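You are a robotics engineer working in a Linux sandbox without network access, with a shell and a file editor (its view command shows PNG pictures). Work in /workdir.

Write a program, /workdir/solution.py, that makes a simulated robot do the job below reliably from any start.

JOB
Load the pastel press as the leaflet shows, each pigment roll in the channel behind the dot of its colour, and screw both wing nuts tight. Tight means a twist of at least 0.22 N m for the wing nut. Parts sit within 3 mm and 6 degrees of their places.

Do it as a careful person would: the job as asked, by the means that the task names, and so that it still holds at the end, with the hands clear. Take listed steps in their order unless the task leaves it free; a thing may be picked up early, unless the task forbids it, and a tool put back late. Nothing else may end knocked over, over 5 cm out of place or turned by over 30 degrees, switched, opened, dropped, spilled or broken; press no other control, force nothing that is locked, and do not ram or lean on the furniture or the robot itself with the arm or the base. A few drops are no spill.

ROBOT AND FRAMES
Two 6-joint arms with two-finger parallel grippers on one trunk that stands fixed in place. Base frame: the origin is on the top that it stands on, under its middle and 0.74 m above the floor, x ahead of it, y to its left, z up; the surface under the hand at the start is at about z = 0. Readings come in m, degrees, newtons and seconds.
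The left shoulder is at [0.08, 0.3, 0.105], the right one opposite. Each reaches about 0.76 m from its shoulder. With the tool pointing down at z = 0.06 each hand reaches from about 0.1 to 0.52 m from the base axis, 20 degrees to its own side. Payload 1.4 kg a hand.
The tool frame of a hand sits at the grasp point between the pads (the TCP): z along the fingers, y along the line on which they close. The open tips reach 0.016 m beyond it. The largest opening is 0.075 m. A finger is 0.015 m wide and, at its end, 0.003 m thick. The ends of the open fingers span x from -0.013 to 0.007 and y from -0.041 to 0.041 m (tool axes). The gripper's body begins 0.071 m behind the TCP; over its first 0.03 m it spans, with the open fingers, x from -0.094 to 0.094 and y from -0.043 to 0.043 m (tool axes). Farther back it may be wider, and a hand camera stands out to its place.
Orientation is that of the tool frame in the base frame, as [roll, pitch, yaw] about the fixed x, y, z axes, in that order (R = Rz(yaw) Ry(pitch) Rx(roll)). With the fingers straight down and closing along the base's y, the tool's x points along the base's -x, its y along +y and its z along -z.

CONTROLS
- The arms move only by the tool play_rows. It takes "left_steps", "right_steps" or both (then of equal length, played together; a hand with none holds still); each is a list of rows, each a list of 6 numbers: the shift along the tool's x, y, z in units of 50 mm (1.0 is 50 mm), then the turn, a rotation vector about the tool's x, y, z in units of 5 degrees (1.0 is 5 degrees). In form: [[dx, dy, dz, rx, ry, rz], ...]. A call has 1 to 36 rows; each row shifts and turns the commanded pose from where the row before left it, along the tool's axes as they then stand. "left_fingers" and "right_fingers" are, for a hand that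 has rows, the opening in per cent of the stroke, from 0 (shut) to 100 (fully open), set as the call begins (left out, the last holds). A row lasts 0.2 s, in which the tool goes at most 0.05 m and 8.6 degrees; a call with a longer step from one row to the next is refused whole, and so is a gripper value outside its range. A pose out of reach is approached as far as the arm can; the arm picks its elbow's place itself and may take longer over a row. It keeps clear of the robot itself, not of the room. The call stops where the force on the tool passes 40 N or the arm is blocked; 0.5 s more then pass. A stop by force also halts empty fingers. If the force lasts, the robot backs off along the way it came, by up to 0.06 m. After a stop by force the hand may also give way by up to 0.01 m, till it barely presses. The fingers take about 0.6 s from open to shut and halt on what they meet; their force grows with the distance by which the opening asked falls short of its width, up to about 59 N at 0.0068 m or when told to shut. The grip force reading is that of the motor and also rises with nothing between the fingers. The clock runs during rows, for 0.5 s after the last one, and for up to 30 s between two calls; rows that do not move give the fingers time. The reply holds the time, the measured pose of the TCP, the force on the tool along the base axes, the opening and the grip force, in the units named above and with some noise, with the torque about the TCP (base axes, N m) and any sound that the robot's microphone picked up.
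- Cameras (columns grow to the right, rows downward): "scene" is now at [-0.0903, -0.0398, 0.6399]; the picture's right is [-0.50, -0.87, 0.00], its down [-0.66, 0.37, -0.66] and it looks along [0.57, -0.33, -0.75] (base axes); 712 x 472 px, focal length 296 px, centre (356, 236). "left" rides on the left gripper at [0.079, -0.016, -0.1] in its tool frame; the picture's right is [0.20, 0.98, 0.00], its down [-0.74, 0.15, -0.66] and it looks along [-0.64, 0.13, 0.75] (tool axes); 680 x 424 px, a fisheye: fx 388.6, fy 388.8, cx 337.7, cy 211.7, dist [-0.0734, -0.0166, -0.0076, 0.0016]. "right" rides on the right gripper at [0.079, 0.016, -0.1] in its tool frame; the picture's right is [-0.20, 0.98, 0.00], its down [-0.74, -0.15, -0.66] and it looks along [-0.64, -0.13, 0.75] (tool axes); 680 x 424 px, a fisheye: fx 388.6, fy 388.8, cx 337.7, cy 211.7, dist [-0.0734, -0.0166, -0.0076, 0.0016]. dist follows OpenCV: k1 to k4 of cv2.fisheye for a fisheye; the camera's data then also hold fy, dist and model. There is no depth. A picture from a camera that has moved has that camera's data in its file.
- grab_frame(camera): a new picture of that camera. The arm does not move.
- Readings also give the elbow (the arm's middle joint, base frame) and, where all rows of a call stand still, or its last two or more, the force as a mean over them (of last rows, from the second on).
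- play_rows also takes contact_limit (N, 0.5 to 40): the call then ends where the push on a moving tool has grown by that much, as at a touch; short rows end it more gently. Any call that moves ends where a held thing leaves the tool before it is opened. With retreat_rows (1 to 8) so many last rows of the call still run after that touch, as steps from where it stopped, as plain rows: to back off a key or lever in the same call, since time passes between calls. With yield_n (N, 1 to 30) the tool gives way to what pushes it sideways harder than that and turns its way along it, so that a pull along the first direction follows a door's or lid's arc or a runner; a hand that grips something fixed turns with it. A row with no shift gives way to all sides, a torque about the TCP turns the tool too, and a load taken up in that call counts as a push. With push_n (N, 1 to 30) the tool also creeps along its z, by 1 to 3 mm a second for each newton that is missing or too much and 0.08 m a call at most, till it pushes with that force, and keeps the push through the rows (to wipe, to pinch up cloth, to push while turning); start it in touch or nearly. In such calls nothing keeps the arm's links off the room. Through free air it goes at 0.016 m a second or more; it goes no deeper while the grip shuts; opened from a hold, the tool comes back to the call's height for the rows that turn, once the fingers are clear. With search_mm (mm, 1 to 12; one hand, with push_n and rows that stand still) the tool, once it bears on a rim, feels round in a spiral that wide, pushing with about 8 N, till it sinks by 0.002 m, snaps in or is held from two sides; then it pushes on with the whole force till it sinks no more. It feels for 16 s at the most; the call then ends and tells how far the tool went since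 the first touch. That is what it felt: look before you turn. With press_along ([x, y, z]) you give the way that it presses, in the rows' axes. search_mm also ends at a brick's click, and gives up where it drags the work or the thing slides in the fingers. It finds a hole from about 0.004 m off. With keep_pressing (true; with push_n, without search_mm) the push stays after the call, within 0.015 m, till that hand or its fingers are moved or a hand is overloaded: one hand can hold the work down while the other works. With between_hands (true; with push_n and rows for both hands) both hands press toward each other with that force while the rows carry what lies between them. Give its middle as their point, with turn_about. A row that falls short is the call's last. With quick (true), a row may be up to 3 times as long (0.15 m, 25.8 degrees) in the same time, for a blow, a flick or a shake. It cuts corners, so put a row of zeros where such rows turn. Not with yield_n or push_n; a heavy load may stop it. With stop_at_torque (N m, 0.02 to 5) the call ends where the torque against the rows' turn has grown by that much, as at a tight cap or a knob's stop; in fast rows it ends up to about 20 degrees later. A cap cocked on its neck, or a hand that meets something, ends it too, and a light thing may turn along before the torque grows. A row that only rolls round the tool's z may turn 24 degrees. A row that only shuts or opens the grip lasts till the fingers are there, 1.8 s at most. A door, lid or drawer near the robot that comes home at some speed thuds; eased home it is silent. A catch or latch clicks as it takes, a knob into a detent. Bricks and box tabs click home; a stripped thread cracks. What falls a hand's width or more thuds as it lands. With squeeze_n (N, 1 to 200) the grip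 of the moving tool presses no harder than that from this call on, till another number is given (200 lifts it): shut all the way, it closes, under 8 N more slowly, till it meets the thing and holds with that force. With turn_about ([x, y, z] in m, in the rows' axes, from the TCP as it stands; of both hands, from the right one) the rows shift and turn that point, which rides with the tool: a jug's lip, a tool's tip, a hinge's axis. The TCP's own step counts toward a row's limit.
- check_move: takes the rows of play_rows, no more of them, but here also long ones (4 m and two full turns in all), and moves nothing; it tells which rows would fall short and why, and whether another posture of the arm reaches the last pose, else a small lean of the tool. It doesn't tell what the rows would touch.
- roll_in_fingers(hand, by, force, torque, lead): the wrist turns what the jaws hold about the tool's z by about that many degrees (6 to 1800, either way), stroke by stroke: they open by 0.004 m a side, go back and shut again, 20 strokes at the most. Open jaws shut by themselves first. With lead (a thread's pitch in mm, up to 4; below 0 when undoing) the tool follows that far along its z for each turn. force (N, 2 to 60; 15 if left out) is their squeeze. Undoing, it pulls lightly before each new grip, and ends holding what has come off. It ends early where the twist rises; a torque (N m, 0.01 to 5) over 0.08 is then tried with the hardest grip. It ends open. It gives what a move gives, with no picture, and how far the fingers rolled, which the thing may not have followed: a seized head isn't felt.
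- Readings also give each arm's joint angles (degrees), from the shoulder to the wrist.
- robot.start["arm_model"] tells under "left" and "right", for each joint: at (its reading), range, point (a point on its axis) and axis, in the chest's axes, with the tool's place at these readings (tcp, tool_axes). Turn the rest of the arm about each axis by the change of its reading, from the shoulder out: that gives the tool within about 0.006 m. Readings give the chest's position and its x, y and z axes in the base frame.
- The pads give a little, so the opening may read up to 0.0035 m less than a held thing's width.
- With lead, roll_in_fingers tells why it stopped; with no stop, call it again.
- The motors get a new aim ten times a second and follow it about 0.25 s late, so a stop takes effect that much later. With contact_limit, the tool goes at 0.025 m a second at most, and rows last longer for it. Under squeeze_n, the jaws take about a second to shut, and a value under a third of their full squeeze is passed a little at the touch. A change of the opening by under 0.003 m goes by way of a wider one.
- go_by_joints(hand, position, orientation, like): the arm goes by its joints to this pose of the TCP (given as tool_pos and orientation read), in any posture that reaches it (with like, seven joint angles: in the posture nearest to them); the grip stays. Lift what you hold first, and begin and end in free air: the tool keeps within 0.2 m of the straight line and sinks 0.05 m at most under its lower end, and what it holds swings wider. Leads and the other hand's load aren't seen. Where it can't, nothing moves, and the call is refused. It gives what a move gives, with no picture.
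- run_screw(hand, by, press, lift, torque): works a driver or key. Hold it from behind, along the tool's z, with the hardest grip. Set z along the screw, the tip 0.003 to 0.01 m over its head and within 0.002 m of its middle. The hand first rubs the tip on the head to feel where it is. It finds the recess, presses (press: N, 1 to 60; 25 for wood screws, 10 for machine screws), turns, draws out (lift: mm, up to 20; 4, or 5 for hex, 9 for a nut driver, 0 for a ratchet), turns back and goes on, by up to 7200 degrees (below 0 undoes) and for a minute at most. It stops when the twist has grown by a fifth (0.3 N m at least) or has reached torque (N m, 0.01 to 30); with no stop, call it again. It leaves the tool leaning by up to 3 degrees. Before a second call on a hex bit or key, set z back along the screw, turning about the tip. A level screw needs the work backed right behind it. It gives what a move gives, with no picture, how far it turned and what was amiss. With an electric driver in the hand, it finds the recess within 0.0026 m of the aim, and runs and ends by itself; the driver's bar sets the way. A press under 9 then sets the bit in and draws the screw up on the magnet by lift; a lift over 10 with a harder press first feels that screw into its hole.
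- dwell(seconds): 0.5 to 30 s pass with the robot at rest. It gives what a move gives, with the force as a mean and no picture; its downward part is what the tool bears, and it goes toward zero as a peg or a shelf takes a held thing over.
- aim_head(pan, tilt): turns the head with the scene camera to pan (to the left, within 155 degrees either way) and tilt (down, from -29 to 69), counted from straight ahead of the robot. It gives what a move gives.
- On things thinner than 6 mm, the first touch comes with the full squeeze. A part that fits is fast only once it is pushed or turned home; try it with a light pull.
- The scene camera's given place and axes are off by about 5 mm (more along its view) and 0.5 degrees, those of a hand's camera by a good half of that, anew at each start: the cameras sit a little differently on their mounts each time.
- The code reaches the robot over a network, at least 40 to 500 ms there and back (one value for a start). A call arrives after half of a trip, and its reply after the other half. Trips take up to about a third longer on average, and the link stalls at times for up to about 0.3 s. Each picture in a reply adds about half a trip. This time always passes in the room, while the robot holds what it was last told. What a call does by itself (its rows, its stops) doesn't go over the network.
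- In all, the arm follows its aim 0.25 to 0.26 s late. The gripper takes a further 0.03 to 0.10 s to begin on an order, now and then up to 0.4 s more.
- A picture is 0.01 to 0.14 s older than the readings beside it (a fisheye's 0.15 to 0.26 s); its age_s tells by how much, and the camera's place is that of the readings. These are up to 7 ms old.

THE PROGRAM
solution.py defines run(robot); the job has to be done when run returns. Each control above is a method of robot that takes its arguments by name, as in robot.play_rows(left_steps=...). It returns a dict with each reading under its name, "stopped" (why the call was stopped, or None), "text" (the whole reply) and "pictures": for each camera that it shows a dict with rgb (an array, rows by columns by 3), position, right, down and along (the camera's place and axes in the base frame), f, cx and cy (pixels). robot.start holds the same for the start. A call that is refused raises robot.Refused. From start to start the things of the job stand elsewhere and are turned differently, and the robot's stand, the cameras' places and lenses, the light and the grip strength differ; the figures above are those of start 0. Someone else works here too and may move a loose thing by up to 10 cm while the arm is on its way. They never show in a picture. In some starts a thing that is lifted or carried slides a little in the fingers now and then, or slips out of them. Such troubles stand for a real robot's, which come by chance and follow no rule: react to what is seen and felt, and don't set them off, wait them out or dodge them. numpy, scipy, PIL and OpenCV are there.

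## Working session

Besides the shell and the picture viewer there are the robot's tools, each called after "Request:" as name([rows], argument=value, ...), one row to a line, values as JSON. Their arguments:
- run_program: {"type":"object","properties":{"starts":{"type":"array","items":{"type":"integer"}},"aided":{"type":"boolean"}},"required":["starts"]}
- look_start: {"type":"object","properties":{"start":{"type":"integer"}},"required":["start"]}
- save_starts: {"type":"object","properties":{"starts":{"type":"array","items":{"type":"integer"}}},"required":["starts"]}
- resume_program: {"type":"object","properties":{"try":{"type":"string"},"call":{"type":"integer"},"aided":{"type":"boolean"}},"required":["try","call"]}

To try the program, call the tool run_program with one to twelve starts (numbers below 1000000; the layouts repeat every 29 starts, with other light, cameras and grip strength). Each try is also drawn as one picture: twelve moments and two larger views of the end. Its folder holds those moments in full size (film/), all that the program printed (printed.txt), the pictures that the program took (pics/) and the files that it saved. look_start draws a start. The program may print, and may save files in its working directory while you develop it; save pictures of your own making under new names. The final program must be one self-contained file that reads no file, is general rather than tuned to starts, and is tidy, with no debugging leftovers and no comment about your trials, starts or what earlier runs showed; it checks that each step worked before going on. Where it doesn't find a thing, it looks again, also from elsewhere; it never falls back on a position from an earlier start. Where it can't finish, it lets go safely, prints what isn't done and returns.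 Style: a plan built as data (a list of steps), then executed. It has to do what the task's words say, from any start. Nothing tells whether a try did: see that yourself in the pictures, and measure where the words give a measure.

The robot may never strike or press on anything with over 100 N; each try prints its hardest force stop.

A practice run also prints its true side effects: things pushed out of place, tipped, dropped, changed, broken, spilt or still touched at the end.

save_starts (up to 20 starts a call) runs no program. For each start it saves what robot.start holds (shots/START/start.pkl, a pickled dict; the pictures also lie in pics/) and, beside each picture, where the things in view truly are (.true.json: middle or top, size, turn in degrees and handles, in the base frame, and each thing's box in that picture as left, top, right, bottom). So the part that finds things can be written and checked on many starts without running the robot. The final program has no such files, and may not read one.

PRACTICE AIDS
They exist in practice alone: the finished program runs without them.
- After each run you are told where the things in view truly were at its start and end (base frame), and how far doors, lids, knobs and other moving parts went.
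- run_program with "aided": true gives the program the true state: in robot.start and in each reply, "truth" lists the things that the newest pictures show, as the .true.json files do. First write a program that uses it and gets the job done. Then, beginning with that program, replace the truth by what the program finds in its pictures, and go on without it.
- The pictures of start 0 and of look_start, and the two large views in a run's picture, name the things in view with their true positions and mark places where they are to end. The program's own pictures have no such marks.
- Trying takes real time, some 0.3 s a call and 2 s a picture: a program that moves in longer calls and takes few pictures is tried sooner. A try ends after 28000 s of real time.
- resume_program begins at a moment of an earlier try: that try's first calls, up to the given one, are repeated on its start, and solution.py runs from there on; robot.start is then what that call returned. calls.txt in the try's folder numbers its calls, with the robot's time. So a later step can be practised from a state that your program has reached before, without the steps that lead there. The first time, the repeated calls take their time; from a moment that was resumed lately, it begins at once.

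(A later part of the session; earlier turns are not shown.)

```bash
cd /workdir; cat src/50_hand.py
```

```text
# ---------------------------------------------------------------------------------------- hand

def read_tool(reply, side):
    roll, pitch, yaw = np.array(reply[side + "_orientation"]) * DEG
    return pose(about_z(yaw) @ about_y(pitch) @ about_x(roll), reply[side + "_tool_pos"])


class Hand:
    """One arm with its gripper and camera, moved to true poses despite friction and misreadings."""

    FRICTION = np.array([0.27, 0.2, 0.55, 0.55, 0.5, 0.38]) * DEG    # a moving joint trails by this,
    LOAD_FRICTION = np.array([0, 0.085, 0, 0, 0, 0]) * DEG           # by this more for each N m it bears,
    SCATTER = np.array([0.07, 0.09, 0.13, 0.11, 0.11, 0.11]) * DEG   # and stops this far off
    STIFFNESS = np.array([80.0, 80, 80, 10, 10, 10])                 # N m a radian
    LEAST_ELBOW, STRAIGHTEST = 34 * DEG, 29 * DEG                    # planned, and ever asked for

    def __init__(self, robot, side, room, press):
        self.robot, self.side, self.room, self.reply = robot, side, room, robot.start
        self.arm = Arm(robot.start, side)
        self.aim = read_tool(robot.start, side)
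        mount = inverse(self.aim) @ View(robot.start["pictures"][side]).read_pose
        self.calibration = Calibration(self.arm, mount, press, self.arm.solve(self.aim)[0])
        self.held = np.zeros((0, 4))
        self.doubt = np.zeros((7, 7))
        self.bear(np.zeros(3))
        self.doubt[:6, :6] = spread([2] * 3, [0.4] * 3)

    def tool(self):
        return self.calibration.tool()

    def joints(self):
        return self.calibration.q + self.calibration.error(self.calibration.q, self.calibration.way)

    def opening(self):
        return self.reply[self.side + "_opening"]

    def force(self):
        return np.array(self.reply[self.side + "_force"])

    def torque(self):
        return np.array(self.reply[self.side + "_ft_torque"])

    def bearing(self, point):
        """The direction from the arm's foot to a point."""
        return np.arctan2(point[1] - self.arm.foot[1], point[0] - self.arm.foot[0])

    def look(self):
        view = View(self.robot.grab_frame(camera=self.side)["pictures"][self.side])
        view.pose = self.calibration.camera()
        view.hidden = fingers_mask(view, self.tool(), self.opening())
        return view

    # What the arm can reach, and by which way.

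    def body(self, q, opening=None):
        opening = self.opening() if opening is None else opening
        return arm_balls(self.arm, q, np.vstack([hand_balls(self.side, round(opening / MM)), self.held]))

    def reach(self, target, grace=0.0):
        """The true joint angles for a pose, or None if they come nearer to their ends than `grace` allows."""
        q, short = self.arm.solve(target)
        read = q - self.calibration.error(q, np.zeros(6))
        return q if short == 0 and self.arm.room(read) > -grace and read[2] > self.LEAST_ELBOW - 3 * grace else None

    def gap(self, target, opening=None, ignore=()):
        """The room round the arm at a pose; far below zero if it is out of reach."""
        q = self.reach(target)
        return -1.0 if q is None else self.room.gap(self.body(q, opening), ignore)

    def grasp_gap(self, target, opening, ignore=()):
        """The same, but the fingertips, which have to come close to things, need a quarter of the room."""
        q = self.reach(target)
        if q is None:
            return -1.0
        body = self.body(q, opening)
        tips = np.linalg.norm(body[:, :3] - target[:3, 3], axis=1) < opening / 2 + 15 * MM
        return float((self.room.gaps(body, ignore) * (1 + 3 * tips)).min())

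    def above(self, target, height):
        """A pose that much higher, drawn in towards the foot as far as the arm needs."""
        for back in np.arange(0, 0.06, 0.003):
            higher = shift(*about_z(self.bearing(target[:3, 3])) @ (-back, 0, height)) @ target
            if self.reach(higher) is not None:
                return higher
        return raised(target, height)

    def lifted(self, q, height):
        """The same joint angles with the shoulder raised till the tool is at that height."""
        q = q.copy()
        while self.arm.tool(q)[2, 3] < height and q[1] > -45 * DEG:
            q[1] -= 1.5 * DEG
        return q

    @staticmethod
    def joint_line(start, end):
        rows = max(np.linalg.norm((end - start)[:3]) / (3.5 * DEG), np.linalg.norm((end - start)[3:]) / (7 * DEG), 1e-3)
        return [end + (start - end) * left / rows for left in [*np.arange(rows - 1, 0.5, -1), min(0.35, rows / 3), 0]]

    def spare(self, path, margin, opening=None):
        """The least room along a path beyond the margin, which shrinks to what its two ends have."""
        bodies = [self.body(q, opening) for q in path]
        gaps = np.array([self.room.gaps(body) for body in bodies])
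        needed = np.full(gaps.shape, margin)
        for end in (0, -1):
            away = np.linalg.norm((bodies - bodies[end])[..., :3], axis=2)
            needed = np.minimum(needed, gaps[end] + 0.15 * away - 1.5 * MM)
        return (gaps - needed).min()

    def route(self, goal, margin, opening=None):
        start = self.joints()
        level, options = max(self.arm.tool(q)[2, 3] for q in (start, goal)), []
        for height in (0, *(level + lift for lift in (0, 0.025, 0.05, 0.09, 0.14, 0.2))):
            corners = [start, self.lifted(start, height), self.lifted(goal, height), goal]
            path = [start] + [q for a, b in zip(corners, corners[1:]) if np.any(a != b) for q in self.joint_line(a, b)]
            options.append((self.spare(path, margin, opening), path))
            if options[-1][0] >= 0:
                break
        spare, path = max(options, key=lambda option: option[0])
        if spare < -0.6 * margin:
            raise Trouble("there is no clear way for the arm")
        return path

    # Moving.

    def _take(self, reply):
        self.reply = reply
        self.calibration.follow(self.arm.solve(read_tool(reply, self.side))[0])
        if reply["stopped"]:
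            self.aim = read_tool(reply, self.side)
            self.doubt[:6, :6] += spread([8] * 3, [1.5] * 3)
            raise Stop(reply["stopped"].split(";")[0])

    def _play(self, commands, opening=None, **options):
        """Send commanded joint angles, one set a row."""
        if opening is not None:
            options[self.side + "_fingers"] = float(np.clip(100 * opening / OPEN, 0, 100))
        rows = []
        for q in commands:
            bend = max(0, self.STRAIGHTEST - q[2]) * np.array([0, -0.49, 1, -0.51, 0, 0])
            start, end = self.aim, self.arm.tool(q + bend)
            way = untwist(inverse(start) @ end)
            parts = int(max(np.linalg.norm(way[:3]) / (45 * MM), np.linalg.norm(way[3:]) / (8 * DEG))) + 1
            for part in range(1, parts + 1):
                aim = between(start, end, part / parts)
                step, self.aim = untwist(inverse(self.aim) @ aim), aim
                rows.append([float(x) for x in np.concatenate([step[:3] / (50 * MM), step[3:] / (5 * DEG)])])
        for first in range(0, len(rows), 36):
            self._take(self.robot.play_rows(**{self.side + "_steps": rows[first:first + 36]}, **options))

    def _command(self, q, way):
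        """The joint readings that go with true angles, and the command that bears the load there."""
        goal = q - self.calibration.error(q - self.calibration.error(q, way), way)
        return goal, goal - self.load * self.sag(goal)

    def run(self, path, free=True, **options):
        """Go through true joint angles, leading each joint by its friction, then ease off."""
        before = self.calibration.q
        last, way, push, commands = self.joints(), self.calibration.way, np.zeros(6), []
        for q in path:
            way = np.clip(way + (q - last) / (0.15 * DEG), -1, 1)
            push = np.clip(push + (q - last) / (0.03 * DEG), -1, 1)
            goal, rest = self._command(q, way)
            lead = push * self.friction(goal)
            commands.append(rest + lead)
            last = q
        self._play(commands + [commands[-1]] * 2 + [rest + 0.2 * lead], **options)
        if free:
            self._learn(goal, np.abs(push) > 0.9, np.linalg.norm(self.calibration.q - before))

    def give(self, q, force, point):
        """How far the joints give under a force on a point in the tool's axes."""
        tool, places, axes = self.arm.chain(q)
        return (np.cross(apply(tool, point) - places, force) * axes).sum(1) / self.STIFFNESS

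    def sag(self, q):
        return self.give(q, self.load_force, self.load_point)

    def friction(self, q):
        borne = self.arm.weight_torques(q) + self.load * self.sag(q) * self.STIFFNESS
        return self.FRICTION + self.LOAD_FRICTION * np.abs(borne)

    def _learn(self, goal, moved, distance):
        """Correct the tracked command and the load by where the joints that moved came to rest."""
        tool, places, axes = self.arm.chain(goal)
        self.doubt[:6, :6] += spread([0.05 + 0.5 * distance] * 3, [0.01 + 0.05 * distance] * 3)
        slopes = np.vstack([np.cross(axes, tool[:3, 3] - places).T, axes.T])
        slopes = np.column_stack([np.linalg.inv(slopes), self.sag(goal)])[moved]
        noise = np.diag((1.3 * self.SCATTER[moved]) ** 2)
        gain = self.doubt @ slopes.T @ np.linalg.inv(slopes @ self.doubt @ slopes.T + noise)
        change = gain @ (self.calibration.q - goal)[moved]
        self.doubt -= gain @ slopes @ self.doubt
        self.aim = pose(rotation(change[3:6]) @ self.aim[:3, :3], self.aim[:3, 3] + change[:3])
        self.load += change[6]

    def go(self, target, opening=None, margin=20 * MM):
        """Travel to a pose through free air."""
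        goal = self.reach(target, 2.8 * DEG)
        if goal is None:
            raise Trouble("a pose is out of reach")
        self.run(self.route(goal, margin, opening), opening=opening)

    def straight(self, start, target, step, turn=5 * DEG):
        """True joint angles along a straight line of the tool, slowing towards its end."""
        way = untwist(inverse(start) @ target)
        rows = max(np.linalg.norm(way[:3]) / step, np.linalg.norm(way[3:]) / turn, 1e-3)
        left = [*np.arange(rows - 1, 0.5, -1), min(0.35, rows / 3), 0]
        return [self.arm.solve(between(start, target, 1 - x / rows))[0] for x in left]

    def move(self, target, step=12 * MM, turn=5 * DEG, **options):
        self.run(self.straight(self.tool(), target, step, turn), **options)

    def miss(self, target, point=(0, 0, 0), weights=1.0):
        """How far a point in the tool's axes is from where it belongs, and how far the tool is turned."""
        tool = self.tool()
        return weights * np.concatenate([apply(target, point) - apply(tool, point),
                                         rotation_vector(target[:3, :3] @ tool[:3, :3].T)])

    def arrive(self, target, tolerance=0.6 * MM, point=(0, 0, 0)):
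        """Shiver the joints out of their friction, then nudge as few of them as will do."""
        goal, rest = self._command(self.arm.solve(target)[0], np.zeros(6))
        swings = [(-1) ** k * (self.friction(goal) + 0.4 * DEG * (1 - k / 5)) * (1, 1, -1, 1, 1, 1) for k in range(10)]
        self._play([rest + swing for swing in swings for _ in range(2)] + [rest])
        self._learn(goal, np.ones(6, bool), 0.0)
        weights = np.array([1, 1, 0.5, 0.03, 0.03, 0.03])
        for _ in range(3):
            miss = self.miss(target, point, weights)
            if np.linalg.norm(miss) < tolerance:
                return
            tool, places, axes = self.arm.chain(self.joints())
            slopes = weights[:, None] * np.vstack([np.cross(axes, apply(tool, point) - places).T, axes.T])
            options = []
            for subset in range(1, 64):
                chosen = slopes * [subset >> j & 1 for j in range(6)]
                nudge = np.linalg.lstsq(chosen, miss, rcond=None)[0]
                options.append((np.sum((chosen @ nudge - miss) ** 2) + np.sum((chosen * self.SCATTER) ** 2), subset, nudge))
            self.run([self.joints() + min(options)[2]])

    def grip(self, opening, rows=1, squeeze=200):
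        self._play([self.arm.solve(self.aim)[0]] * rows, opening, squeeze_n=squeeze)

    def bear(self, force, point=(0, 0, 0)):
        """Lead the arm against a force that acts on a point in the tool's axes; its size is then learnt."""
        self.load, self.load_force, self.load_point = 1.0, force, point
        self.doubt[6], self.doubt[:, 6] = 0, 0
        self.doubt[6, 6] = 0.3 ** 2
```

```bash
cd /workdir; cat src/00_head.py src/10_arm.py src/60_job.py
```

```text
"""Load the pastel press: lower mould, three pigment rolls, upper mould, two wing nuts.

The arm's readings are some millimetres and degrees off, so the working hand first calibrates
itself against the press with its own camera, and every part is placed by what that camera sees.
Lengths are in metres and angles in radians unless a name or a comment says otherwise.
"""
from dataclasses import dataclass
from functools import cache, cached_property, partial
from heapq import heappop, heappush
from itertools import count, groupby
from typing import NamedTuple

import cv2
import numpy as np
from scipy.optimize import least_squares
from scipy.spatial.transform import Rotation

MM = 0.001
DEG = np.pi / 180
UP = np.array([0.0, 0.0, 1.0])


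class Trouble(Exception):
    """A step did not work."""


class Stop(Trouble):
    """The robot ended a move early."""


# ------------------------------------------------------------------------------------ geometry

def rotation(vector):
    return cv2.Rodrigues(np.asarray(vector, float))[0]


def rotation_vector(R):
    w = np.array([R[2, 1] - R[1, 2], R[0, 2] - R[2, 0], R[1, 0] - R[0, 1]]) / 2
    sine = np.linalg.norm(w)
    angle = np.arctan2(sine, (np.trace(R) - 1) / 2)
    if angle > 3.1:
        return cv2.Rodrigues(R)[0].ravel()
    return w * (angle / sine if sine > 1e-9 else 1.0)


def about_x(angle):
    c, s = np.cos(angle), np.sin(angle)
    return np.array([[1, 0, 0], [0, c, -s], [0, s, c]])


def about_y(angle):
    c, s = np.cos(angle), np.sin(angle)
    return np.array([[c, 0, s], [0, 1, 0], [-s, 0, c]])


def about_z(angle):
    c, s = np.cos(angle), np.sin(angle)
    return np.array([[c, -s, 0], [s, c, 0], [0, 0, 1]])


def pose(R=None, p=(0, 0, 0)):
    T = np.eye(4)
    if R is not None:
        T[:3, :3] = R
    T[:3, 3] = p
    return T


def flat_pose(x, y, yaw, z=0.0):
    return pose(about_z(yaw), (x, y, z))


def shift(x=0.0, y=0.0, z=0.0):
    return pose(None, (x, y, z))


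def inverse(T):
    return pose(T[:3, :3].T, -T[:3, :3].T @ T[:3, 3])


def apply(T, points):
    return np.asarray(points, float) @ T[:3, :3].T + T[:3, 3]


def twist(six):
    """The pose of a shift (first three numbers) and a rotation vector (last three)."""
    return pose(rotation(six[3:]), six[:3])


def untwist(T):
    return np.concatenate([T[:3, 3], rotation_vector(T[:3, :3])])


def between(A, B, part):
    return A @ twist(untwist(inverse(A) @ B) * part)


def raised(T, height):
    return shift(z=height) @ T


def squared_up(M):
    u, _, vt = np.linalg.svd(np.asarray(M, float))
    return u @ vt


def unit(v):
    v = np.asarray(v, float)
    return v / (np.linalg.norm(v, axis=-1, keepdims=True) + 1e-12)


def cross(a, b):
    return np.array([a[1] * b[2] - a[2] * b[1], a[2] * b[0] - a[0] * b[2], a[0] * b[1] - a[1] * b[0]])


def wrap(angle, period=2 * np.pi):
    return (angle + period / 2) % period - period / 2


def yaw_of(T):
    return np.arctan2(T[1, 0], T[0, 0])


def tilt_of(T):
    return np.arccos(np.clip(T[2, 2], -1, 1))


def levelled(place):
    return flat_pose(*place[:2, 3], yaw_of(place), place[2, 3])


def spread(shifts_mm, turns_deg):
    """The covariance of a pose with these standard deviations along and about its axes."""
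    return np.diag(np.concatenate([np.multiply(shifts_mm, MM), np.multiply(turns_deg, DEG)]) ** 2)


def pointing(heading, lean=0.0, roll=0.0):
    """Tool axes: fingers down but leaning towards `heading`, then rolled about themselves."""
    return about_z(heading) @ about_y(-lean) @ np.diag([-1.0, 1.0, -1.0]) @ about_z(roll)


# ---------------------------------------------------------------------------------- kinematics

class Arm:
    """The six joints of one arm, from the robot's own model of it."""

    JOINTS = [0, 1, 3, 4, 5, 6]
    MARGIN = np.array([3, 3, 8, 3, 6, 3]) * DEG

    def __init__(self, start, side):
        model, chest = start["arm_model"][side], np.array(start["chest position"])
        self.rest = np.array(model["at"])[self.JOINTS] * DEG
        self.low, self.high = np.array(model["range"])[self.JOINTS].T * DEG
        self.points = np.array(model["point"])[self.JOINTS] + chest
        self.axes = unit(np.array(model["axis"])[self.JOINTS])
        self.rest_tool = pose(squared_up(np.array(model["tool_axes"]).T), model["tcp"] + chest)
        self.skews = [np.cross(np.eye(3), axis) for axis in self.axes]
        self.foot = self.points[0, :2]

        p, a = self.points, self.axes
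        wrist = p[5] + a[5] * (a[5] @ (p[4] - p[5]))
        self.wrist = apply(inverse(self.rest_tool), wrist)
        _, heading, out, side_axis, ahead, below = self._wrist_axes(self.rest_tool)
        self.shoulder = np.array([(p[1] - p[0]) @ out, p[1, 2]])
        self.upper_arm = np.linalg.norm(np.cross(p[2] - p[1], side_axis))
        self.forearm = np.linalg.norm(np.cross(p[3] - p[2], side_axis))
        self.wrist_link = np.array([(wrist - p[3]) @ ahead, (wrist - p[3]) @ below])
        own_axes = [UP, side_axis, side_axis, side_axis, ahead, self.rest_tool[:3, 2]]
        self.signs = np.sign([axis @ own for axis, own in zip(a, own_axes)])
        self.rest_angles = self._angles(self.rest_tool)[0]

    def _wrist_axes(self, tool):
        wrist = apply(tool, self.wrist)
        heading = np.arctan2(wrist[1] - self.foot[1], wrist[0] - self.foot[0])
        out = np.array([np.cos(heading), np.sin(heading), 0.0])
        side_axis = np.array([-out[1], out[0], 0.0])
        ahead = unit(cross(tool[:3, 2], side_axis))
        return wrist, heading, out, side_axis, ahead, cross(side_axis, ahead)

    def _angles(self, tool):
        wrist, heading, out, _, ahead, below = self._wrist_axes(tool)
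        end = wrist - self.wrist_link[0] * ahead - self.wrist_link[1] * below
        r, z = (end[:2] - self.foot) @ out[:2] - self.shoulder[0], end[2] - self.shoulder[1]
        a, b, span = self.upper_arm, self.forearm, np.hypot(r, z)
        elbow = np.arccos(np.clip((span ** 2 - a * a - b * b) / (2 * a * b), -1, 1))
        shoulder = np.arctan2(-z, r) - np.arctan2(b * np.sin(elbow), a + b * np.cos(elbow))
        pitch = np.arctan2(-ahead[2], ahead @ out)
        back, along = -tool[:3, 0], tool[:3, 2]
        sway = np.arctan2(cross(below, along) @ ahead, below @ along)
        roll = np.arctan2(cross(ahead, back) @ along, ahead @ back)
        angles = np.array([heading, shoulder, elbow, pitch - shoulder - elbow, sway, roll])
        return angles, max(0.0, span - a - b)

    def solve(self, tool):
        """The joint angles for a tool pose, and by how much the arm is too short for it."""
        angles, short = self._angles(tool)
        return self.rest + self.signs * wrap(angles - self.rest_angles), short

    def chain(self, q):
        """The tool pose at these joint angles, and each joint's place and axis."""
        R, t, places, axes = np.eye(3), np.zeros(3), [], []
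        for point, axis, K, turn in zip(self.points, self.axes, self.skews, q - self.rest):
            places.append(R @ point + t)
            axes.append(R @ axis)
            step = np.eye(3) + np.sin(turn) * K + (1 - np.cos(turn)) * K @ K
            t = t + R @ (point - step @ point)
            R = R @ step
        return pose(R, t) @ self.rest_tool, np.array(places), np.array(axes)

    def tool(self, q):
        return self.chain(q)[0]

    def weight_torques(self, q):
        """Roughly what each joint bears of the arm's own weight, in N m."""
        tool, p, axes = self.chain(q)
        masses = [(1, 1.4, (p[1] + p[2]) / 2), (2, 1.0, (p[2] + p[3]) / 2), (3, 0.4, p[4]),
                  (5, 0.9, apply(tool, (-0.04, 0, -0.11)))]
        torques = np.zeros(6)
        for last, mass, centre in masses:
            lever = centre - p[:last + 1]
            torques[:last + 1] -= 9.81 * mass * (axes[:last + 1, 0] * lever[:, 1] - axes[:last + 1, 1] * lever[:, 0])
        return torques

    def room(self, q):
        """How far the joints are from their usable ends; below zero when one is beyond."""
        return float(np.min(np.minimum(q - self.low, self.high - q) - self.MARGIN))


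# ----------------------------------------------------------------------------------- the bench

LEAFLET, STUDS = ("sheet", "stand"), (("stud", -1), ("stud", 1))
LEAFLET_PLAY = 30 * MM   # the leaflet is pushed no more once its middle has moved this far


def leaning(hand, point, heading, least=0, opening=OPEN, margin=12 * MM):
    """The most upright pose of the tool at a point that the arm can take, if there is any."""
    for lean in np.arange(least, 70, 3) * DEG:
        target = pose(pointing(heading, lean), point)
        if hand.gap(target, opening) > margin:
            return target


def beyond_board(point):
    """How far a point in the press's axes lies outside the board's edge; below zero inside it."""
    return float(np.max(np.abs(point[:2]) - BOARD_HALF))


class Job:
    """The robot, its working hand, and what is known of the things on the table."""

    def __init__(self, robot):
        self.robot, self.room, self.hand = robot, Room(), None
        self.board_seen = self.leaflet = self.first_leaflet = None
        self.holding = self.held = self.jaws = self.taken_at = None
        self.lower = Mould("lower mould", lower_outline, "white", LOWER_HEIGHT, BED_TOP, 0.12, True)
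        self.upper = Mould("upper mould", upper_outline, "steel", UPPER_HEIGHT, BED_TOP + LOWER_HEIGHT, 0.22, False)
        self.rolls = [Roll(colour) for colour in ("red", "yellow", "blue")]
        self.nuts = [Nut("first wing nut"), Nut("second wing nut")]
        self.parts = [self.lower, self.upper, *self.rolls, *self.nuts]
        self.channels = {}

    def press(self):
        return self.hand.calibration.press()

    def place(self, part):
        return self.hand.tool() @ self.held if part is self.holding else self.press() @ part.spot

    def note(self, part, place):
        part.spot = None if place is None else inverse(self.press()) @ place
        self.furnish()

    def hold(self, part, held):
        """Take note that the fingers hold a part, which has this pose in the tool's axes."""
        if part is not self.holding:
            self.hand.bear(-9.81 * part.mass * UP, apply(held, part.middle))
        self.holding, self.held, self.hand.held = part, held, moved_balls(held, part.balls())
        self.furnish()

    def still_holds(self):
        return self.holding is not None and abs(self.hand.opening() - self.jaws.width) < 3.5 * MM

    def release(self):
        part, place = self.holding, self.holding and self.place(self.holding)
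        self.holding, self.hand.held = None, np.zeros((0, 4))
        self.hand.bear(np.zeros(3))
        if part:
            self.note(part, place)

    def furnish(self):
        """Enter the board, the press, the tray, the leaflet and the parts in the room."""
        press = self.press()
        boxes = {"board": ((-380, -150, 0), (380, 150, 10)), "cleats": ((-111, -67.5, 0), (111, 55.5, 18)),
                 "bed": ((-95, -52, 0), (95, 40, BED_TOP / MM)), "tray": ((TRAY[0], TRAY[2], 0), (TRAY[1], TRAY[3], 18))}
        for name, corners in boxes.items():
            self.room.put(name, press, *corners)
        for end in (-1, 1):
            self.room.put(("stud", end), press @ shift(end * STUD_X), (-4, -4, 0), (4, 4, STUD_TOP / MM))
        if self.leaflet is not None:
            self.room.put("sheet", press @ self.leaflet @ pose(about_x(SHEET_SLANT)), (-210, 0, -6), (210, SHEET_HEIGHT, 0))
            self.room.put("stand", press @ self.leaflet, (-210, 0, 0), (210, 193, 4))
        for part in self.parts:
            self.room.remove(part.name)
            if part.spot is not None and part is not self.holding:
                self.room.put(part.name, self.place(part), part.low, part.high)

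    def head_view(self, pan, tilt):
        reply = self.robot.aim_head(pan=float(pan / DEG), tilt=float(tilt / DEG))
        view = View(self.robot.grab_frame(camera="scene")["pictures"]["scene"])
        for side in ("left", "right"):
            arm = Arm(self.robot.start, side)
            hide_balls(view, arm_balls(arm, arm.solve(read_tool(reply, side))[0], hand_balls(side, 75)))
        return view

    def screen(self, view, target=None):
        """Tell a view which parts may hide the target, which is a part or else the press."""
        targets = [target] if target else self.fitted_moulds()
        view.blocks = [(self.place(part), (part.low - 1.2) * MM, (part.high + 1.2) * MM)
                       for part in self.parts if part.spot is not None and part not in targets]

    def fitted_moulds(self):
        return [mould for mould in (self.lower, self.upper) if mould.fitted]

    def loaded_outline(self, eye):
        """The press with the moulds that are in it."""
        outline = press_outline(eye)
        for mould in self.fitted_moulds():
            seat = mould.seat * UP
            outline.behind(eye, mould.low + seat / MM - 1.2, mould.high + seat / MM + 1.2)
            outline.parts.append(mould.shape(eye - seat / MM).rows() + np.pad(seat, (0, 6)))
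        return outline

    def fix(self, view):
        """Improve the calibration with what the view shows of the press; tells whether it showed."""
        calibration = self.hand.calibration
        doubt = calibration.press_doubt()
        draws, tries = (9000, 8) if np.trace(doubt[:3, :3]) > (10 * MM) ** 2 else (300, 2)
        self.screen(view)
        fit = search_edges(view, self.loaded_outline, self.press(), 2 * doubt, draws, tries)
        DEV(self, None, "  fix", fit=fit, by=untwist(inverse(self.press()) @ fit.place))
        if fit.share < 0.55 or fit.count < 40:
            return False
        calibration.see_press(inverse(view.pose) @ fit.place, fit.noise())
        view.pose = calibration.camera()
        self.furnish()
        return True

    def look(self):
        view = self.hand.look()
        self.fix(view)
        return view

    def track(self, part, view, doubt, draws=600):
        """Find a part in a view near where it is expected; tells whether it showed."""
        self.screen(view, part)
        fit = search_edges(view, part.shape, self.place(part), doubt, draws, 3)
        DEV(self, view, "track " + part.name, [(part.shape, fit.place)], fit=fit, by=untwist(inverse(self.place(part)) @ fit.place), part=part)
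        shows = part.shows_in(fit)
        if shows:
            self.note(part, fit.place)
        return shows

    def discover(self, part, view, masks):
        """Search all of a view for a part, on the board or beside it."""
        self.screen(view, part)
        others = [self.place(other)[:3, 3] for other in self.parts if other.spot is not None and other is not part]
        fits = [fit for fit in part.search(view, masks, self.room)
                if beyond_board(apply(inverse(self.press()), fit.place[:3, 3])) < 0.12
                and all(np.linalg.norm(fit.place[:3, 3] - other) > 13 * MM for other in others)]
        if fits:
            fit = max(fits, key=lambda fit: (fit.share - 0.45) * np.sqrt(fit.count))
            DEV(self, view, "found " + part.name, [(part.shape, fit.place)], fit=fit, part=part)
            self.note(part, fit.place)


def find_press(job):
    for pan in (-15, 10, -45, 40):
        fit = find_board(job.head_view(pan * DEG, 50 * DEG))
        if fit.share > 0.55 and fit.count > 120:
            job.board_seen = fit.place
            side = "left" if fit.place[1, 3] > 0 else "right"
            job.hand = Hand(job.robot, side, job.room, flat_pose(*fit.place[:2, 3], yaw_of(fit.place)))
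            return job.furnish()
    raise Trouble("the work board does not show")


def perch(job, swing):
    """Draw the hand in, lift it above everything and swing the arm towards the robot's middle."""
    hand, options = job.hand, []
    start, goal = hand.joints(), np.array([-swing if hand.side == "left" else swing, -28, 80, 80, 90, 0]) * DEG
    postures = [np.array([-26, 95, 80, 90, 0]) * DEG, goal[1:]] if hand.tool()[2, 3] < 0.25 else [goal[1:]]
    for dodge in np.arange(-15, 16, 5) * DEG:
        corners = [start, *(np.append(start[0] + dodge, posture) for posture in postures), goal]
        path = [start] + [q for a, b in zip(corners, corners[1:]) for q in hand.joint_line(a, b)]
        options.append((min(hand.spare(path, 20 * MM), 0) - abs(dodge) / (5 * DEG) * MM, dodge, path))
    DEV(job, None, "perch", options=[o[0] / MM for o in options])
    hand.run(max(options)[2])


def see_leaflet(job, pan):
    """Search the head camera's picture for the leaflet; tells whether it showed beyond doubt."""
    view = job.head_view(pan, 52 * DEG)
    fit = find_leaflet(view)
    DEV(job, view, "leaflet", [(leaflet_outline, fit.place)], fit=fit)
    if fit.share < 0.85 or fit.count < 55:
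        return False
    job.leaflet = job.first_leaflet = inverse(job.board_seen) @ fit.place
    job.furnish()
    return True


def locate_leaflet(job):
    see_leaflet(job, -35 * DEG)
    for swing, pan in ((35, -35), (0, -15), (35, -60), (0, 30)):
        perch(job, swing)
        if see_leaflet(job, pan * DEG):
            return
    if job.leaflet is None:
        raise Trouble("the leaflet does not show")


def make_way(job, targets):
    """Where the arm would brush the leaflet at these poses, slide the leaflet's near end back a little."""
    hand, middle = job.hand, np.array([0, 0.0965, 0])
    links = np.vstack([hand.body(hand.arm.solve(target)[0]) for target in targets])

    def clear():
        return job.room.gap_to(LEAFLET, links) > 10 * MM

    def moved():
        return np.linalg.norm(apply(job.leaflet, middle) - apply(job.first_leaflet, middle))
    if clear() or moved() > LEAFLET_PLAY:
        return False
    sheet = job.press() @ job.leaflet
    back, near = yaw_of(sheet) + np.pi / 2, np.sign(apply(inverse(sheet), (*hand.arm.foot, 0))[0])
    options = []
    for x, lean, roll in grid((190, 170, 140, 110), (15, 30), (-90, 90)):
        R = pointing(back, lean * DEG, roll * DEG)
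        touch = pose(R, apply(sheet, on_leaflet(near * x, 65)[0] * MM) - R @ (0, 0, 0.016))
        line = [shift(*about_z(back) @ (depth * MM, 0, 0)) @ touch for depth in (-35, 15, 25, 35, 45, 55, 65, 75)]
        room = min(hand.gap(line[0], 0), *(hand.gap(target, 0, LEAFLET) for target in line[:5]))
        options.append((min(room, 15 * MM) + x * 1e-5, len(options), line))
    room, _, line = max(options)
    DEV(job, None, "push", options=[round(o[0] / MM) for o in options])
    if room < 5 * MM:
        return False
    hand.go(line[0], 0, 25 * MM)
    for target in line[1:]:
        if clear() or moved() > LEAFLET_PLAY or hand.gap(target, 0, LEAFLET) < 3 * MM:
            break
        hand.move(target, 5 * MM, free=False)
        view = job.head_view(np.arctan2(sheet[1, 3], sheet[0, 3]), 52 * DEG)
        fit = search_edges(view, leaflet_outline, job.board_seen @ job.leaflet, spread([6, 9, 1], [0.3, 0.3, 2]))
        job.leaflet = inverse(job.board_seen) @ fit.place
        job.furnish()
        DEV(job, view, "pushed", [(leaflet_outline, fit.place)], fit=fit, gap=job.room.gap_to(LEAFLET, links), moved=moved())
    hand.move(line[0], free=False)
    return True


def calibrate(job):
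    """Look at the press from several sides, and at the hand's own fingers."""
    hand, views, fixed = job.hand, [], 0
    calibration = hand.calibration
    stations = [(0, 5, 0.05, 0.14), (-45, 15, 0.04, 0.13), (40, 15, 0.04, 0.13), (-20, 30, 0.02, 0.125), (0, 0, 0.09, 0.12),
                (20, 25, 0.05, 0.15), (-30, 5, 0.07, 0.13), (0, 20, 0.07, 0.16), (15, 5, 0.07, 0.13)]
    for turn, lean, back, height in stations:
        centre = job.press()[:3, 3]
        heading = hand.bearing(centre) + turn * DEG
        target = leaning(hand, centre + about_z(heading) @ (-back, 0, height), heading, lean)
        if target is None or fixed >= 5:
            continue
        hand.go(target, OPEN, 25 * MM if fixed else 45 * MM)
        views.append(hand.look())
        fixed += job.fix(views[-1])
        DEV(job, views[-1], "cal", [(press_outline, job.press())], fixed=fixed)
        if len(views) == 3:
            blend = View(job.robot.start["pictures"][hand.side])
            blend.channels, blend.pose = np.mean([view.channels for view in views], 0), calibration.mount
            fit = search_edges(blend, fingers_outline(OPEN), np.eye(4), spread([3] * 3, [0.25] * 3))
            if fit.share > 0.5:
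                calibration.see_fingers(inverse(calibration.mount) @ fit.place, fit.noise())
    if fixed < 4:
        raise Trouble("the hand's camera does not make out the press")
```

```bash
cd /workdir; cat src/65_parts.py src/80_nuts.py src/90_plan.py
```

```text
# ------------------------------------------------------------------- finding and picking parts

def look_at(job, point, distance, turn=0.0):
    """Bring the hand's camera to see a point just clear of the fingertips, from as near as it can."""
    hand, seat = job.hand, job.hand.calibration.seat()
    ray = about_y(10 * DEG) @ unit(-seat[:3, 3])
    for further, swing, lean in sorted(grid(np.arange(12) * 0.03, (0, -20, 20, -40, 40), (10, 0, 20, 30, 40)),
                                       key=lambda row: row[0] * 400 + abs(row[1]) + abs(row[2] - 10) / 2):
        R = pointing(hand.bearing(point) + turn + swing * DEG, lean * DEG)
        target = pose(R, point - R @ (seat[:3, 3] + (distance + further) * ray))
        if hand.gap(target, OPEN) > 18 * MM:
            hand.go(target, OPEN)
            return job.look()


def survey(job, turn=0.0):
    """Look over the bench, stretch by stretch, till no part is missing."""
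    stretches = [(-230, -20), (260, -15), (-130, -130), (-280, 70), (-330, -100), (120, 20), (290, -70), (-60, 100),
                 (100, -140), (350, 70), (-400, 0), (-200, -190), (0, 0), (400, -80), (230, 140)]
    for x, y in stretches:
        missing = [part for part in job.parts if part.spot is None]
        if not missing:
            return
        view = look_at(job, apply(job.press(), (x * MM, y * MM, 0.02)), 0.27, turn)
        if view is not None:
            masks = colour_masks(view, job.press())
            DEV(job, view, "survey")
            for part in missing:
                job.discover(part, view, masks)


def locate(job, part):
    """Look for a part from close by where it was last seen; if it is not there, look everywhere."""
    for turn in np.array([0, 25, -25, 12]) * DEG:
        if part.spot is None:
            survey(job, turn)
        if part.spot is None:
            continue
        view = look_at(job, apply(job.place(part), part.middle), 0.21, turn)
        if view is not None and job.track(part, view, part.doubt(job.place(part))):
            return
        job.note(part, None)
        part.upset = True
        if view is not None:
            job.discover(part, view, colour_masks(view, job.press()))
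    raise Trouble(f"the {part.name} does not show")


def close_in(job, part, target, heights, opening):
    """Come down over a part by stages, measuring it anew at each; `target` gives the pose for its place."""
    hand, doubt = job.hand, part.doubt(job.place(part))
    for stage, height in enumerate(heights):
        hand.go(hand.above(target(job.place(part)), height), opening, 15 * MM)
        before, view = job.place(part), job.look()
        if not job.track(part, view, doubt / (1 + 5 * stage)) or np.linalg.norm((job.place(part) - before)[:3, 3]) > 20 * MM:
            raise Trouble(f"the {part.name} is not where it was seen")
        job.note(part, part.settled(job.place(part), view.pose[:3, 3], job.room))


def clearest_grasp(job, part, grasps, ignore=()):
    """Of some tool poses in a part's axes, taken from either side, the one with most room: (merit, pose)."""
    hand, options, ignore = job.hand, [], (part.name, *ignore)
    for rank, grasp in enumerate(grasps):
        for turned in (grasp, flat_pose(0, 0, np.pi) @ grasp):
            target = job.place(part) @ turned
            room = min(hand.grasp_gap(stage, part.JAWS.opening, ignore) for stage in (raised(target, 2 * MM), hand.above(target, 40 * MM)))
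            q = hand.arm.solve(target)[0]
            strain = abs(q[5]) + np.clip(5 - hand.arm.room(q) / DEG, 0, 5) / 2
            options.append((min(room, 12 * MM) - (0.3 * rank + strain) * MM, len(options), turned))
    return max(options)[::2]


def pick(job, part, target, heights, jaws):
    """Grip a part at the pose that `target` gives for its place, and lift it."""
    hand = job.hand
    close_in(job, part, target, heights, jaws.opening)
    grasp = target(job.place(part))
    hand.move(raised(grasp, 3 * MM), 5 * MM)
    hand.arrive(grasp, 0.8 * MM)
    DEV(job, None, "at " + part.name, miss=hand.miss(grasp))
    hand.grip(0, 6, jaws.squeeze)
    if abs(hand.opening() - jaws.width) > 3.5 * MM:
        raise Trouble(f"the fingers did not close on the {part.name}")
    held, job.taken_at, job.jaws = inverse(hand.tool()) @ job.place(part), inverse(job.press()) @ hand.tool(), jaws
    job.hold(part, shift(y=-apply(held, part.middle)[1]) @ held)
    on_studs = job.room.gap_to(STUDS, moved_balls(hand.tool(), hand.held)) < 0
    hand.move(hand.above(hand.tool(), 65 * MM if on_studs else 30 * MM), 8 * MM)


def check_hold(job, view):
    """Measure how the held part sits in the fingers."""
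    part = job.holding
    if not job.still_holds():
        raise Trouble(f"the {part.name} has left the fingers")
    job.screen(view, part)
    fit = search_edges(view, part.shape, job.place(part), part.HELD / 10, 60, 3)
    for widen in (8, 2):
        slid = search_edges(view, part.shape, fit.place, part.HELD * widen, 900, 4)
        if slid.support() < 1.05 * fit.support() + 3:
            break
        fit = slid
    DEV(job, view, "held " + part.name, [(part.shape, fit.place)], fit=fit, by=untwist(inverse(job.place(part)) @ fit.place), part=part)
    if not part.shows_in(fit, True):
        raise Trouble(f"the {part.name} does not sit in the fingers as it should")
    job.hold(part, inverse(job.hand.tool()) @ fit.place)


def let_go(job, opening, lift=35 * MM):
    """Take the load off the arm, open the fingers and rise."""
    hand = job.hand
    job.release()
    rise = hand.straight(hand.tool(), hand.above(hand.tool(), lift), 8 * MM)
    hand.run([hand.joints()] * 4 + rise, opening=opening, squeeze_n=200)


# ---------------------------------------------------------------------------------------- nuts

PITCH = 1.25 * MM
OVER_WINGS = 28 * MM          # the fingertips pass over the wings this much higher than they grip
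ROUND_WINGS = 55 * MM         # and clear them at this opening
WING_PLAY = 21 * DEG          # with the hub between the pads, the wings meet them at this angle
WRIST = 10.0                  # N m that the wrist gives for each radian by which it trails
SNUG, TIGHT = 0.35, 0.6       # N m: what a grip on the wings' ends can give, and what is aimed at


def on_stud(job, end, heading, height):
    """The place of a level nut on the axis of the stud at one end of the press."""
    return flat_pose(*apply(job.press(), (end * STUD_X, 0, 0))[:2], heading, height)


def turning_ranges(job, nut, end, heights):
    """The runs of headings over which the hand can work a nut, as (lean, lowest, highest); the handiest first."""
    hand, ranges = job.hand, []
    headings = hand.bearing(on_stud(job, end, 0, 0)[:3, 3]) + np.arange(-90, 91, 5) * DEG
    for lean in np.arange(15, 61, 5) * DEG:
        def free(heading):
            targets = (on_stud(job, end, heading, height) @ tips_down(lean, 3 * MM) for height in heights)
            return all(hand.grasp_gap(target, ROUND_WINGS, (nut.name, ("stud", end))) > 6 * MM for target in targets)
        runs = [list(run) for ok, run in groupby(headings, free) if ok]
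        ranges += [(lean, run[0], run[-1]) for run in runs if len(run) > 3]
    return sorted(ranges, key=lambda run: abs(run[0] - 30 * DEG) - min(run[2] - run[1], 160 * DEG))


def best_stroke(nut_yaw, ranges, firm):
    """The stroke that turns a nut farthest: lean, first and last heading, and how the wings stand to the first.

    Fingers that close with the wings about along them take the hub; with the wings about across
    they take the wings' ends. In between they would wedge, or turn the nut back. A `firm` stroke
    takes the hub if it can, since the fingers slip off the ends as the nut comes tight.
    """
    options = []
    for rank, (lean, low, high) in enumerate(ranges):
        for first in np.arange(high, low + 9 * DEG, -2.5 * DEG):
            wings = (nut_yaw - first + 15 * DEG) % np.pi - 15 * DEG
            if wings < 55 * DEG or abs(wings - np.pi / 2) < 15 * DEG:
                gain = first - low + (wings - WING_PLAY if wings < 55 * DEG else 0)
                bonus = np.pi * (firm and wings < 55 * DEG and gain > 12 * DEG)
                options.append((gain + bonus - 2 * DEG * rank, lean, first, low, wings))
    if not options:
        raise Trouble("the hand cannot get a grip on a wing nut")
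    return max(options)[1:]


def see_on_stud(job, nut, end):
    """Measure how a nut on a stud is turned and how high it sits."""
    view, before = job.look(), job.place(nut)
    job.screen(view, nut)
    places = [on_stud(job, end, yaw_of(before) + turn, before[2, 3]) for turn in np.arange(4) * np.pi / 4]
    fit = best_fit(search_edges(view, nut_outline, place, spread([1.2, 1.2, 1.5], [0.5, 0.5, 20]), 300, 2) for place in places)
    DEV(job, view, "on stud", [(nut_outline, fit.place)], fit=fit, now=untwist(inverse(levelled(before)) @ fit.place), z=fit.place[2, 3] / MM, yaw=yaw_of(fit.place) / DEG % 180)
    if fit.share < 0.5:
        nut.fitted = False
        raise Trouble(f"the {nut.name} does not show on its stud")
    job.note(nut, on_stud(job, end, yaw_of(fit.place), fit.place[2, 3]))


def free_spot(job, part):
    """A place on the board, within easy reach and near a part, that has room round it."""
    points = apply(job.press(), grid(np.arange(-330, 331, 15), np.arange(-105, 106, 15), 20) * MM)
    room = job.room.gaps(np.column_stack([points, np.zeros(len(points))]), ("table", "board", part.name))
    out, away = (np.linalg.norm(points[:, :2] - point[:2], axis=1) for point in (job.hand.arm.foot, job.place(part)[:3, 3]))
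    return points[np.argmax(np.minimum(room, 50 * MM) - 0.5 * np.maximum(0, np.abs(out - 0.33) - 0.07) - 0.05 * away), :2]


def stand_up(job, nut):
    """Take a nut that lies on its side by the ends of its wings, tip the hand over and set the nut down."""
    hand, jaws, spot = job.hand, nut.BY_WING_ENDS, free_spot(job, nut)
    corners, leans = np.vstack(NUT_BODIES) * MM, np.arange(-40, 61, 5) * DEG

    def astride(lean, side, place):
        wings = apply(place, (0, 0, 14 * MM))
        return flat_pose(*wings[:2], yaw_of(place) + side, apply(place, corners)[:, 2].min()) @ tips_down(lean, 1.5 * MM)

    def set_down(lean, heading, held):
        turned = pose(pointing(heading, lean))
        lowest = min(apply(turned @ held, corners)[:, 2].min(), apply(turned, FINGER[:3] * MM)[:, 2].min())
        return shift(*spot - (turned @ held)[:2, 3], BOARD_TOP + 2 * MM - lowest) @ turned

    def room_at(target):
        return min(hand.grasp_gap(stage, jaws.opening, (nut.name,)) for stage in (raised(target, 2 * MM), raised(target, 30 * MM)))
    options = []
    ends = [(lean, swing) for lean in leans for swing in np.arange(-90, 91, 45) * DEG
            if room_at(pose(pointing(hand.bearing(spot) + swing, lean), (*spot, BOARD_TOP + 18 * MM))) > 0]
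    for lean, side, askew in grid(leans, (-np.pi / 2, np.pi / 2), (0, -20 * DEG, 20 * DEG)):
        grasp = astride(lean, side + askew, job.place(nut))
        room, held = min(room_at(grasp), 6 * MM), inverse(grasp) @ job.place(nut)
        for last_lean, swing in ends if room > -8 * MM else ():
            tilt = tilt_of(set_down(last_lean, hand.bearing(spot) + swing, held) @ held)
            merit = 2 * room / MM - max(tilt / DEG, 15) / 2 - abs(swing) - abs(askew) / DEG
            options.append((merit, tilt, lean, side + askew, last_lean, swing))
    if not options:
        raise Trouble(f"the {nut.name} lies where it cannot be stood up")
    merit, tilt, lean, side, last_lean, swing = max(options)
    DEV(job, None, "stand up", merit=merit, tilt=tilt / DEG, lean=lean / DEG, last=last_lean / DEG, swing=swing / DEG, spot_xy=spot)
    pick(job, nut, partial(astride, lean, side), (45 * MM, 22 * MM), jaws)
    target = set_down(last_lean, hand.bearing(spot) + swing, job.held)
    hand.go(raised(target, 25 * MM), margin=15 * MM)
    DEV(job, hand.look(), "tipped nut", [(nut_outline, job.place(nut))])
    hand.move(raised(target, -2 * MM), 3 * MM, free=False)
    let_go(job, 66 * MM)
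    job.note(nut, flat_pose(*spot, yaw_of(job.place(nut)), BOARD_TOP))


def start_nut(job, nut, end):
    """Pick up a nut, set it on a stud and give it its first turn."""
    hand = job.hand
    ranges = turning_ranges(job, nut, end, (STUD_TOP - 8 * MM, STUD_TOP + 15 * MM))
    if not ranges:
        raise Trouble("the stud is out of the arm's reach")
    options = [(*clearest_grasp(job, nut, [tips_down(lean, 2 * MM)]), low, high) for lean, low, high in ranges]
    merit, grasp, low, high = max(options, key=lambda option: min(option[0], 5 * MM))
    DEV(job, None, "nut plan", merit=merit / MM, lean=180 - tilt_of(grasp) / DEG, span=(high - low) / DEG)
    job.note(nut, job.place(nut) @ flat_pose(0, 0, np.pi * (grasp[0, 2] < 0)))
    grasp = flat_pose(0, 0, np.pi * (grasp[0, 2] < 0)) @ grasp
    pick(job, nut, lambda place: levelled(place) @ grasp, (45 * MM, 22 * MM), nut.JAWS)
    check_hold(job, hand.look())

    def at(heading, height, aside=(0, 0)):
        return on_stud(job, end, heading, STUD_TOP + height) @ shift(*aside) @ inverse(job.held)
    hand.go(hand.above(at(high, 0), 25 * MM), margin=15 * MM)
    check_hold(job, job.look())
    hand.move(at(high, 8 * MM), 5 * MM)
    for aside in PECKS:
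        check_hold(job, job.look())
        hand.arrive(at(high, 3 * MM, aside), 0.5 * MM, job.held[:3, 3])
        hand.move(at(high, -10 * MM, aside), 1.5 * MM, free=False)
        DEV(job, None, "nut down", now=untwist(inverse(on_stud(job, end, high, STUD_TOP)) @ job.place(nut)), F=hand.force())
        if job.place(nut)[2, 3] < STUD_TOP - 2.5 * MM:
            break
        hand.move(at(high, 8 * MM), 3 * MM, free=False)
    else:
        raise Trouble(f"the {nut.name} does not go onto its stud")
    path = [hand.arm.solve(at(heading, -10 * MM))[0] for heading in np.linspace(high, low, 2 + int((high - low) / (6 * DEG)))]
    job.release()
    nut.fitted = True
    hand.run(path, free=False)
    job.note(nut, on_stud(job, end, low, STUD_TOP - 4.5 * MM))
    let_go(job, ROUND_WINGS, OVER_WINGS)


def stroke(job, nut, end, ranges, firm):
    """Grip a nut afresh and turn it on; gives the twist that it took."""
    hand = job.hand

    def at(heading):
        return on_stud(job, end, heading, max(job.place(nut)[2, 3], NUT_SEAT)) @ tips_down(lean, 3 * MM)

    def turn(headings, **options):
        try:
            hand.run([hand.arm.solve(at(heading))[0] for heading in headings], free=False, **options)
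        except Stop as stop:
            if "left the tool" in str(stop):
                return low, SNUG
            if "torque" not in str(stop):
                raise
            return headings[-1] + wrap(yaw_of(hand.tool() @ inverse(at(headings[-1])))), 0.0
        return headings[-1], -WRIST * hand.miss(at(headings[-1]))[5]
    lean, first, low, wings = best_stroke(yaw_of(job.place(nut)), ranges, firm)
    hand.go(hand.above(at(first), OVER_WINGS), ROUND_WINGS, 8 * MM)
    see_on_stud(job, nut, end)
    lean, first, low, wings = best_stroke(yaw_of(job.place(nut)), ranges, firm)
    if np.abs(hand.miss(at(first))[3:]).max() > 8 * DEG:
        hand.go(hand.above(at(first), OVER_WINGS), ROUND_WINGS, 8 * MM)
    hand.move(at(first), 7 * MM, free=False)
    by_hub = wings < 55 * DEG
    sweep = np.linspace(first, low, 2 + int((first - low) / (7.5 * DEG)))
    heading, twist_now = turn([first] * 2 + list(sweep), opening=0, stop_at_torque=SNUG)
    DEV(job, None, "   swept", left=(heading - low) / DEG, twist=twist_now, T=hand.torque()[2], opening=hand.opening() / MM)
    while heading > low + 2 * DEG and twist_now < (TIGHT if by_hub else SNUG):
        heading, twist_now = turn(np.linspace(heading, max(low, heading - (6 if twist_now > 0.2 else 9) * DEG), 3)[1:])
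        DEV(job, None, "   turn", left=(heading - low) / DEG, twist=twist_now, T=hand.torque()[2], opening=hand.opening() / MM)
    wings = WING_PLAY if by_hub and twist_now > 0.2 else min(wings, WING_PLAY) if by_hub else wings
    job.note(nut, on_stud(job, end, heading + wings, job.place(nut)[2, 3] - PITCH * (first - heading) / (2 * np.pi)))
    DEV(job, None, "stroke", lean=lean / DEG, wings=wings / DEG, turned=(first - heading) / DEG, twist=twist_now)
    let_go(job, ROUND_WINGS, OVER_WINGS)
    return twist_now


def tighten(job, nut, end):
    """Turn a nut on, stroke by stroke, till it is down and tight."""
    ranges, snug = turning_ranges(job, nut, end, (NUT_SEAT + 2 * MM, STUD_TOP + 10 * MM)), 0
    DEV(job, None, "ranges", ranges=np.array([(lean, high - low) for lean, low, high in ranges[:4]]) / DEG)
    for _ in range(100):
        twist_now = stroke(job, nut, end, ranges, snug > 0 or job.place(nut)[2, 3] < NUT_SEAT + 0.5 * MM)
        snug = snug + 1 if twist_now >= SNUG else 0
        if twist_now > TIGHT or snug > 2:
            see_on_stud(job, nut, end)
            if job.place(nut)[2, 3] > NUT_SEAT + 2.5 * MM:
                raise Trouble(f"the {nut.name} binds before it is down")
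            return
    raise Trouble(f"the {nut.name} does not come tight")


def fit_nut(job, nut, far):
    """Screw a nut tight on the stud that is farther from the arm, or on the nearer one."""
    end = int(np.sign(np.cos(yaw_of(job.press()) - job.hand.bearing(job.press()[:3, 3])))) * (1 if far else -1)
    bearing = job.hand.bearing(on_stud(job, end, 0, 0)[:3, 3])
    make_way(job, [on_stud(job, end, bearing + turn, NUT_SEAT) @ tips_down(40 * DEG, 0) for turn in (-20 * DEG, 0, 20 * DEG)])
    for _ in range(5):
        if nut.fitted:
            return tighten(job, nut, end)
        locate(job, nut)
        if tilt_of(job.place(nut)) > 40 * DEG:
            stand_up(job, nut)
        elif np.linalg.norm((job.place(nut) - on_stud(job, end, 0, 0))[:2, 3]) < 6 * MM:
            nut.fitted = True
        else:
            start_nut(job, nut, end)
    raise Trouble(f"the {nut.name} does not stay upright")


# ---------------------------------------------------------------------------------------- plan

ATTEMPTS = 5


def recover(job):
    """After a step has failed: put back what is still in the fingers, and draw the hand clear."""
    hand, part = job.hand, job.holding
    if hand is None:
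        return
    if job.still_holds():
        back = job.press() @ job.taken_at
        hand.move(hand.above(hand.tool(), 60 * MM), 6 * MM, free=False)
        hand.go(hand.above(back, 30 * MM), margin=15 * MM)
        hand.move(back, 4 * MM, free=False)
    elif part is not None:
        fallen = levelled(job.place(part))
        job.release()
        job.note(part, raised(fallen, BOARD_TOP - part.low[2] * MM - fallen[2, 3]))
    let_go(job, min(OPEN, max(hand.opening() + 15 * MM, ROUND_WINGS)), 45 * MM)


def park(job):
    job.hand.grip(OPEN)
    job.hand.run(job.hand.route(job.hand.lifted(job.hand.joints(), 0.22), 15 * MM))


def plan(job):
    first, second = job.nuts
    return [
        ("find the press", find_press),
        ("find the leaflet", locate_leaflet),
        ("calibrate the hand", calibrate),
        ("read the dots", read_dots),
        ("look over the parts", survey),
        ("set the lower mould on the studs", fit_mould, job.lower),
        ("lay the first roll", lay_roll),
        ("lay the second roll", lay_roll),
        ("lay the third roll", lay_roll),
        ("check the rolls", check_rolls),
        ("set the upper mould on the studs", fit_mould, job.upper),
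        ("screw the far wing nut tight", fit_nut, first, True),
        ("screw the near wing nut tight", fit_nut, second, False),
        ("try the far wing nut again", fit_nut, first, True),
        ("try the near wing nut again", fit_nut, second, False),
        ("take the hand away", park),
    ]


def carry_out(job, name, step, *arguments):
    """Do one step, trying again after a failure; tells whether it worked."""
    for _ in range(ATTEMPTS):
        try:
            step(job, *arguments)
            return True
        except (Trouble, job.robot.Refused) as trouble:
            print(f"{name}: {trouble}")
            DEV(job, None, "TROUBLE", why=f"{name}: {trouble}")
        for _ in range(2):
            try:
                recover(job)
                break
            except (Trouble, job.robot.Refused) as trouble:
                print(f"while drawing back: {trouble}")
                DEV(job, None, "TROUBLE", why=f"recover: {trouble}")
    return False


def run(robot):
    job = Job(robot)
    steps = plan(job)
    for index, step in enumerate(steps):
        if not carry_out(job, *step):
            print("Not done: " + "; ".join(name for name, *_ in steps[index:]))
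            return
    print("The press is loaded and both wing nuts are tight.")
```

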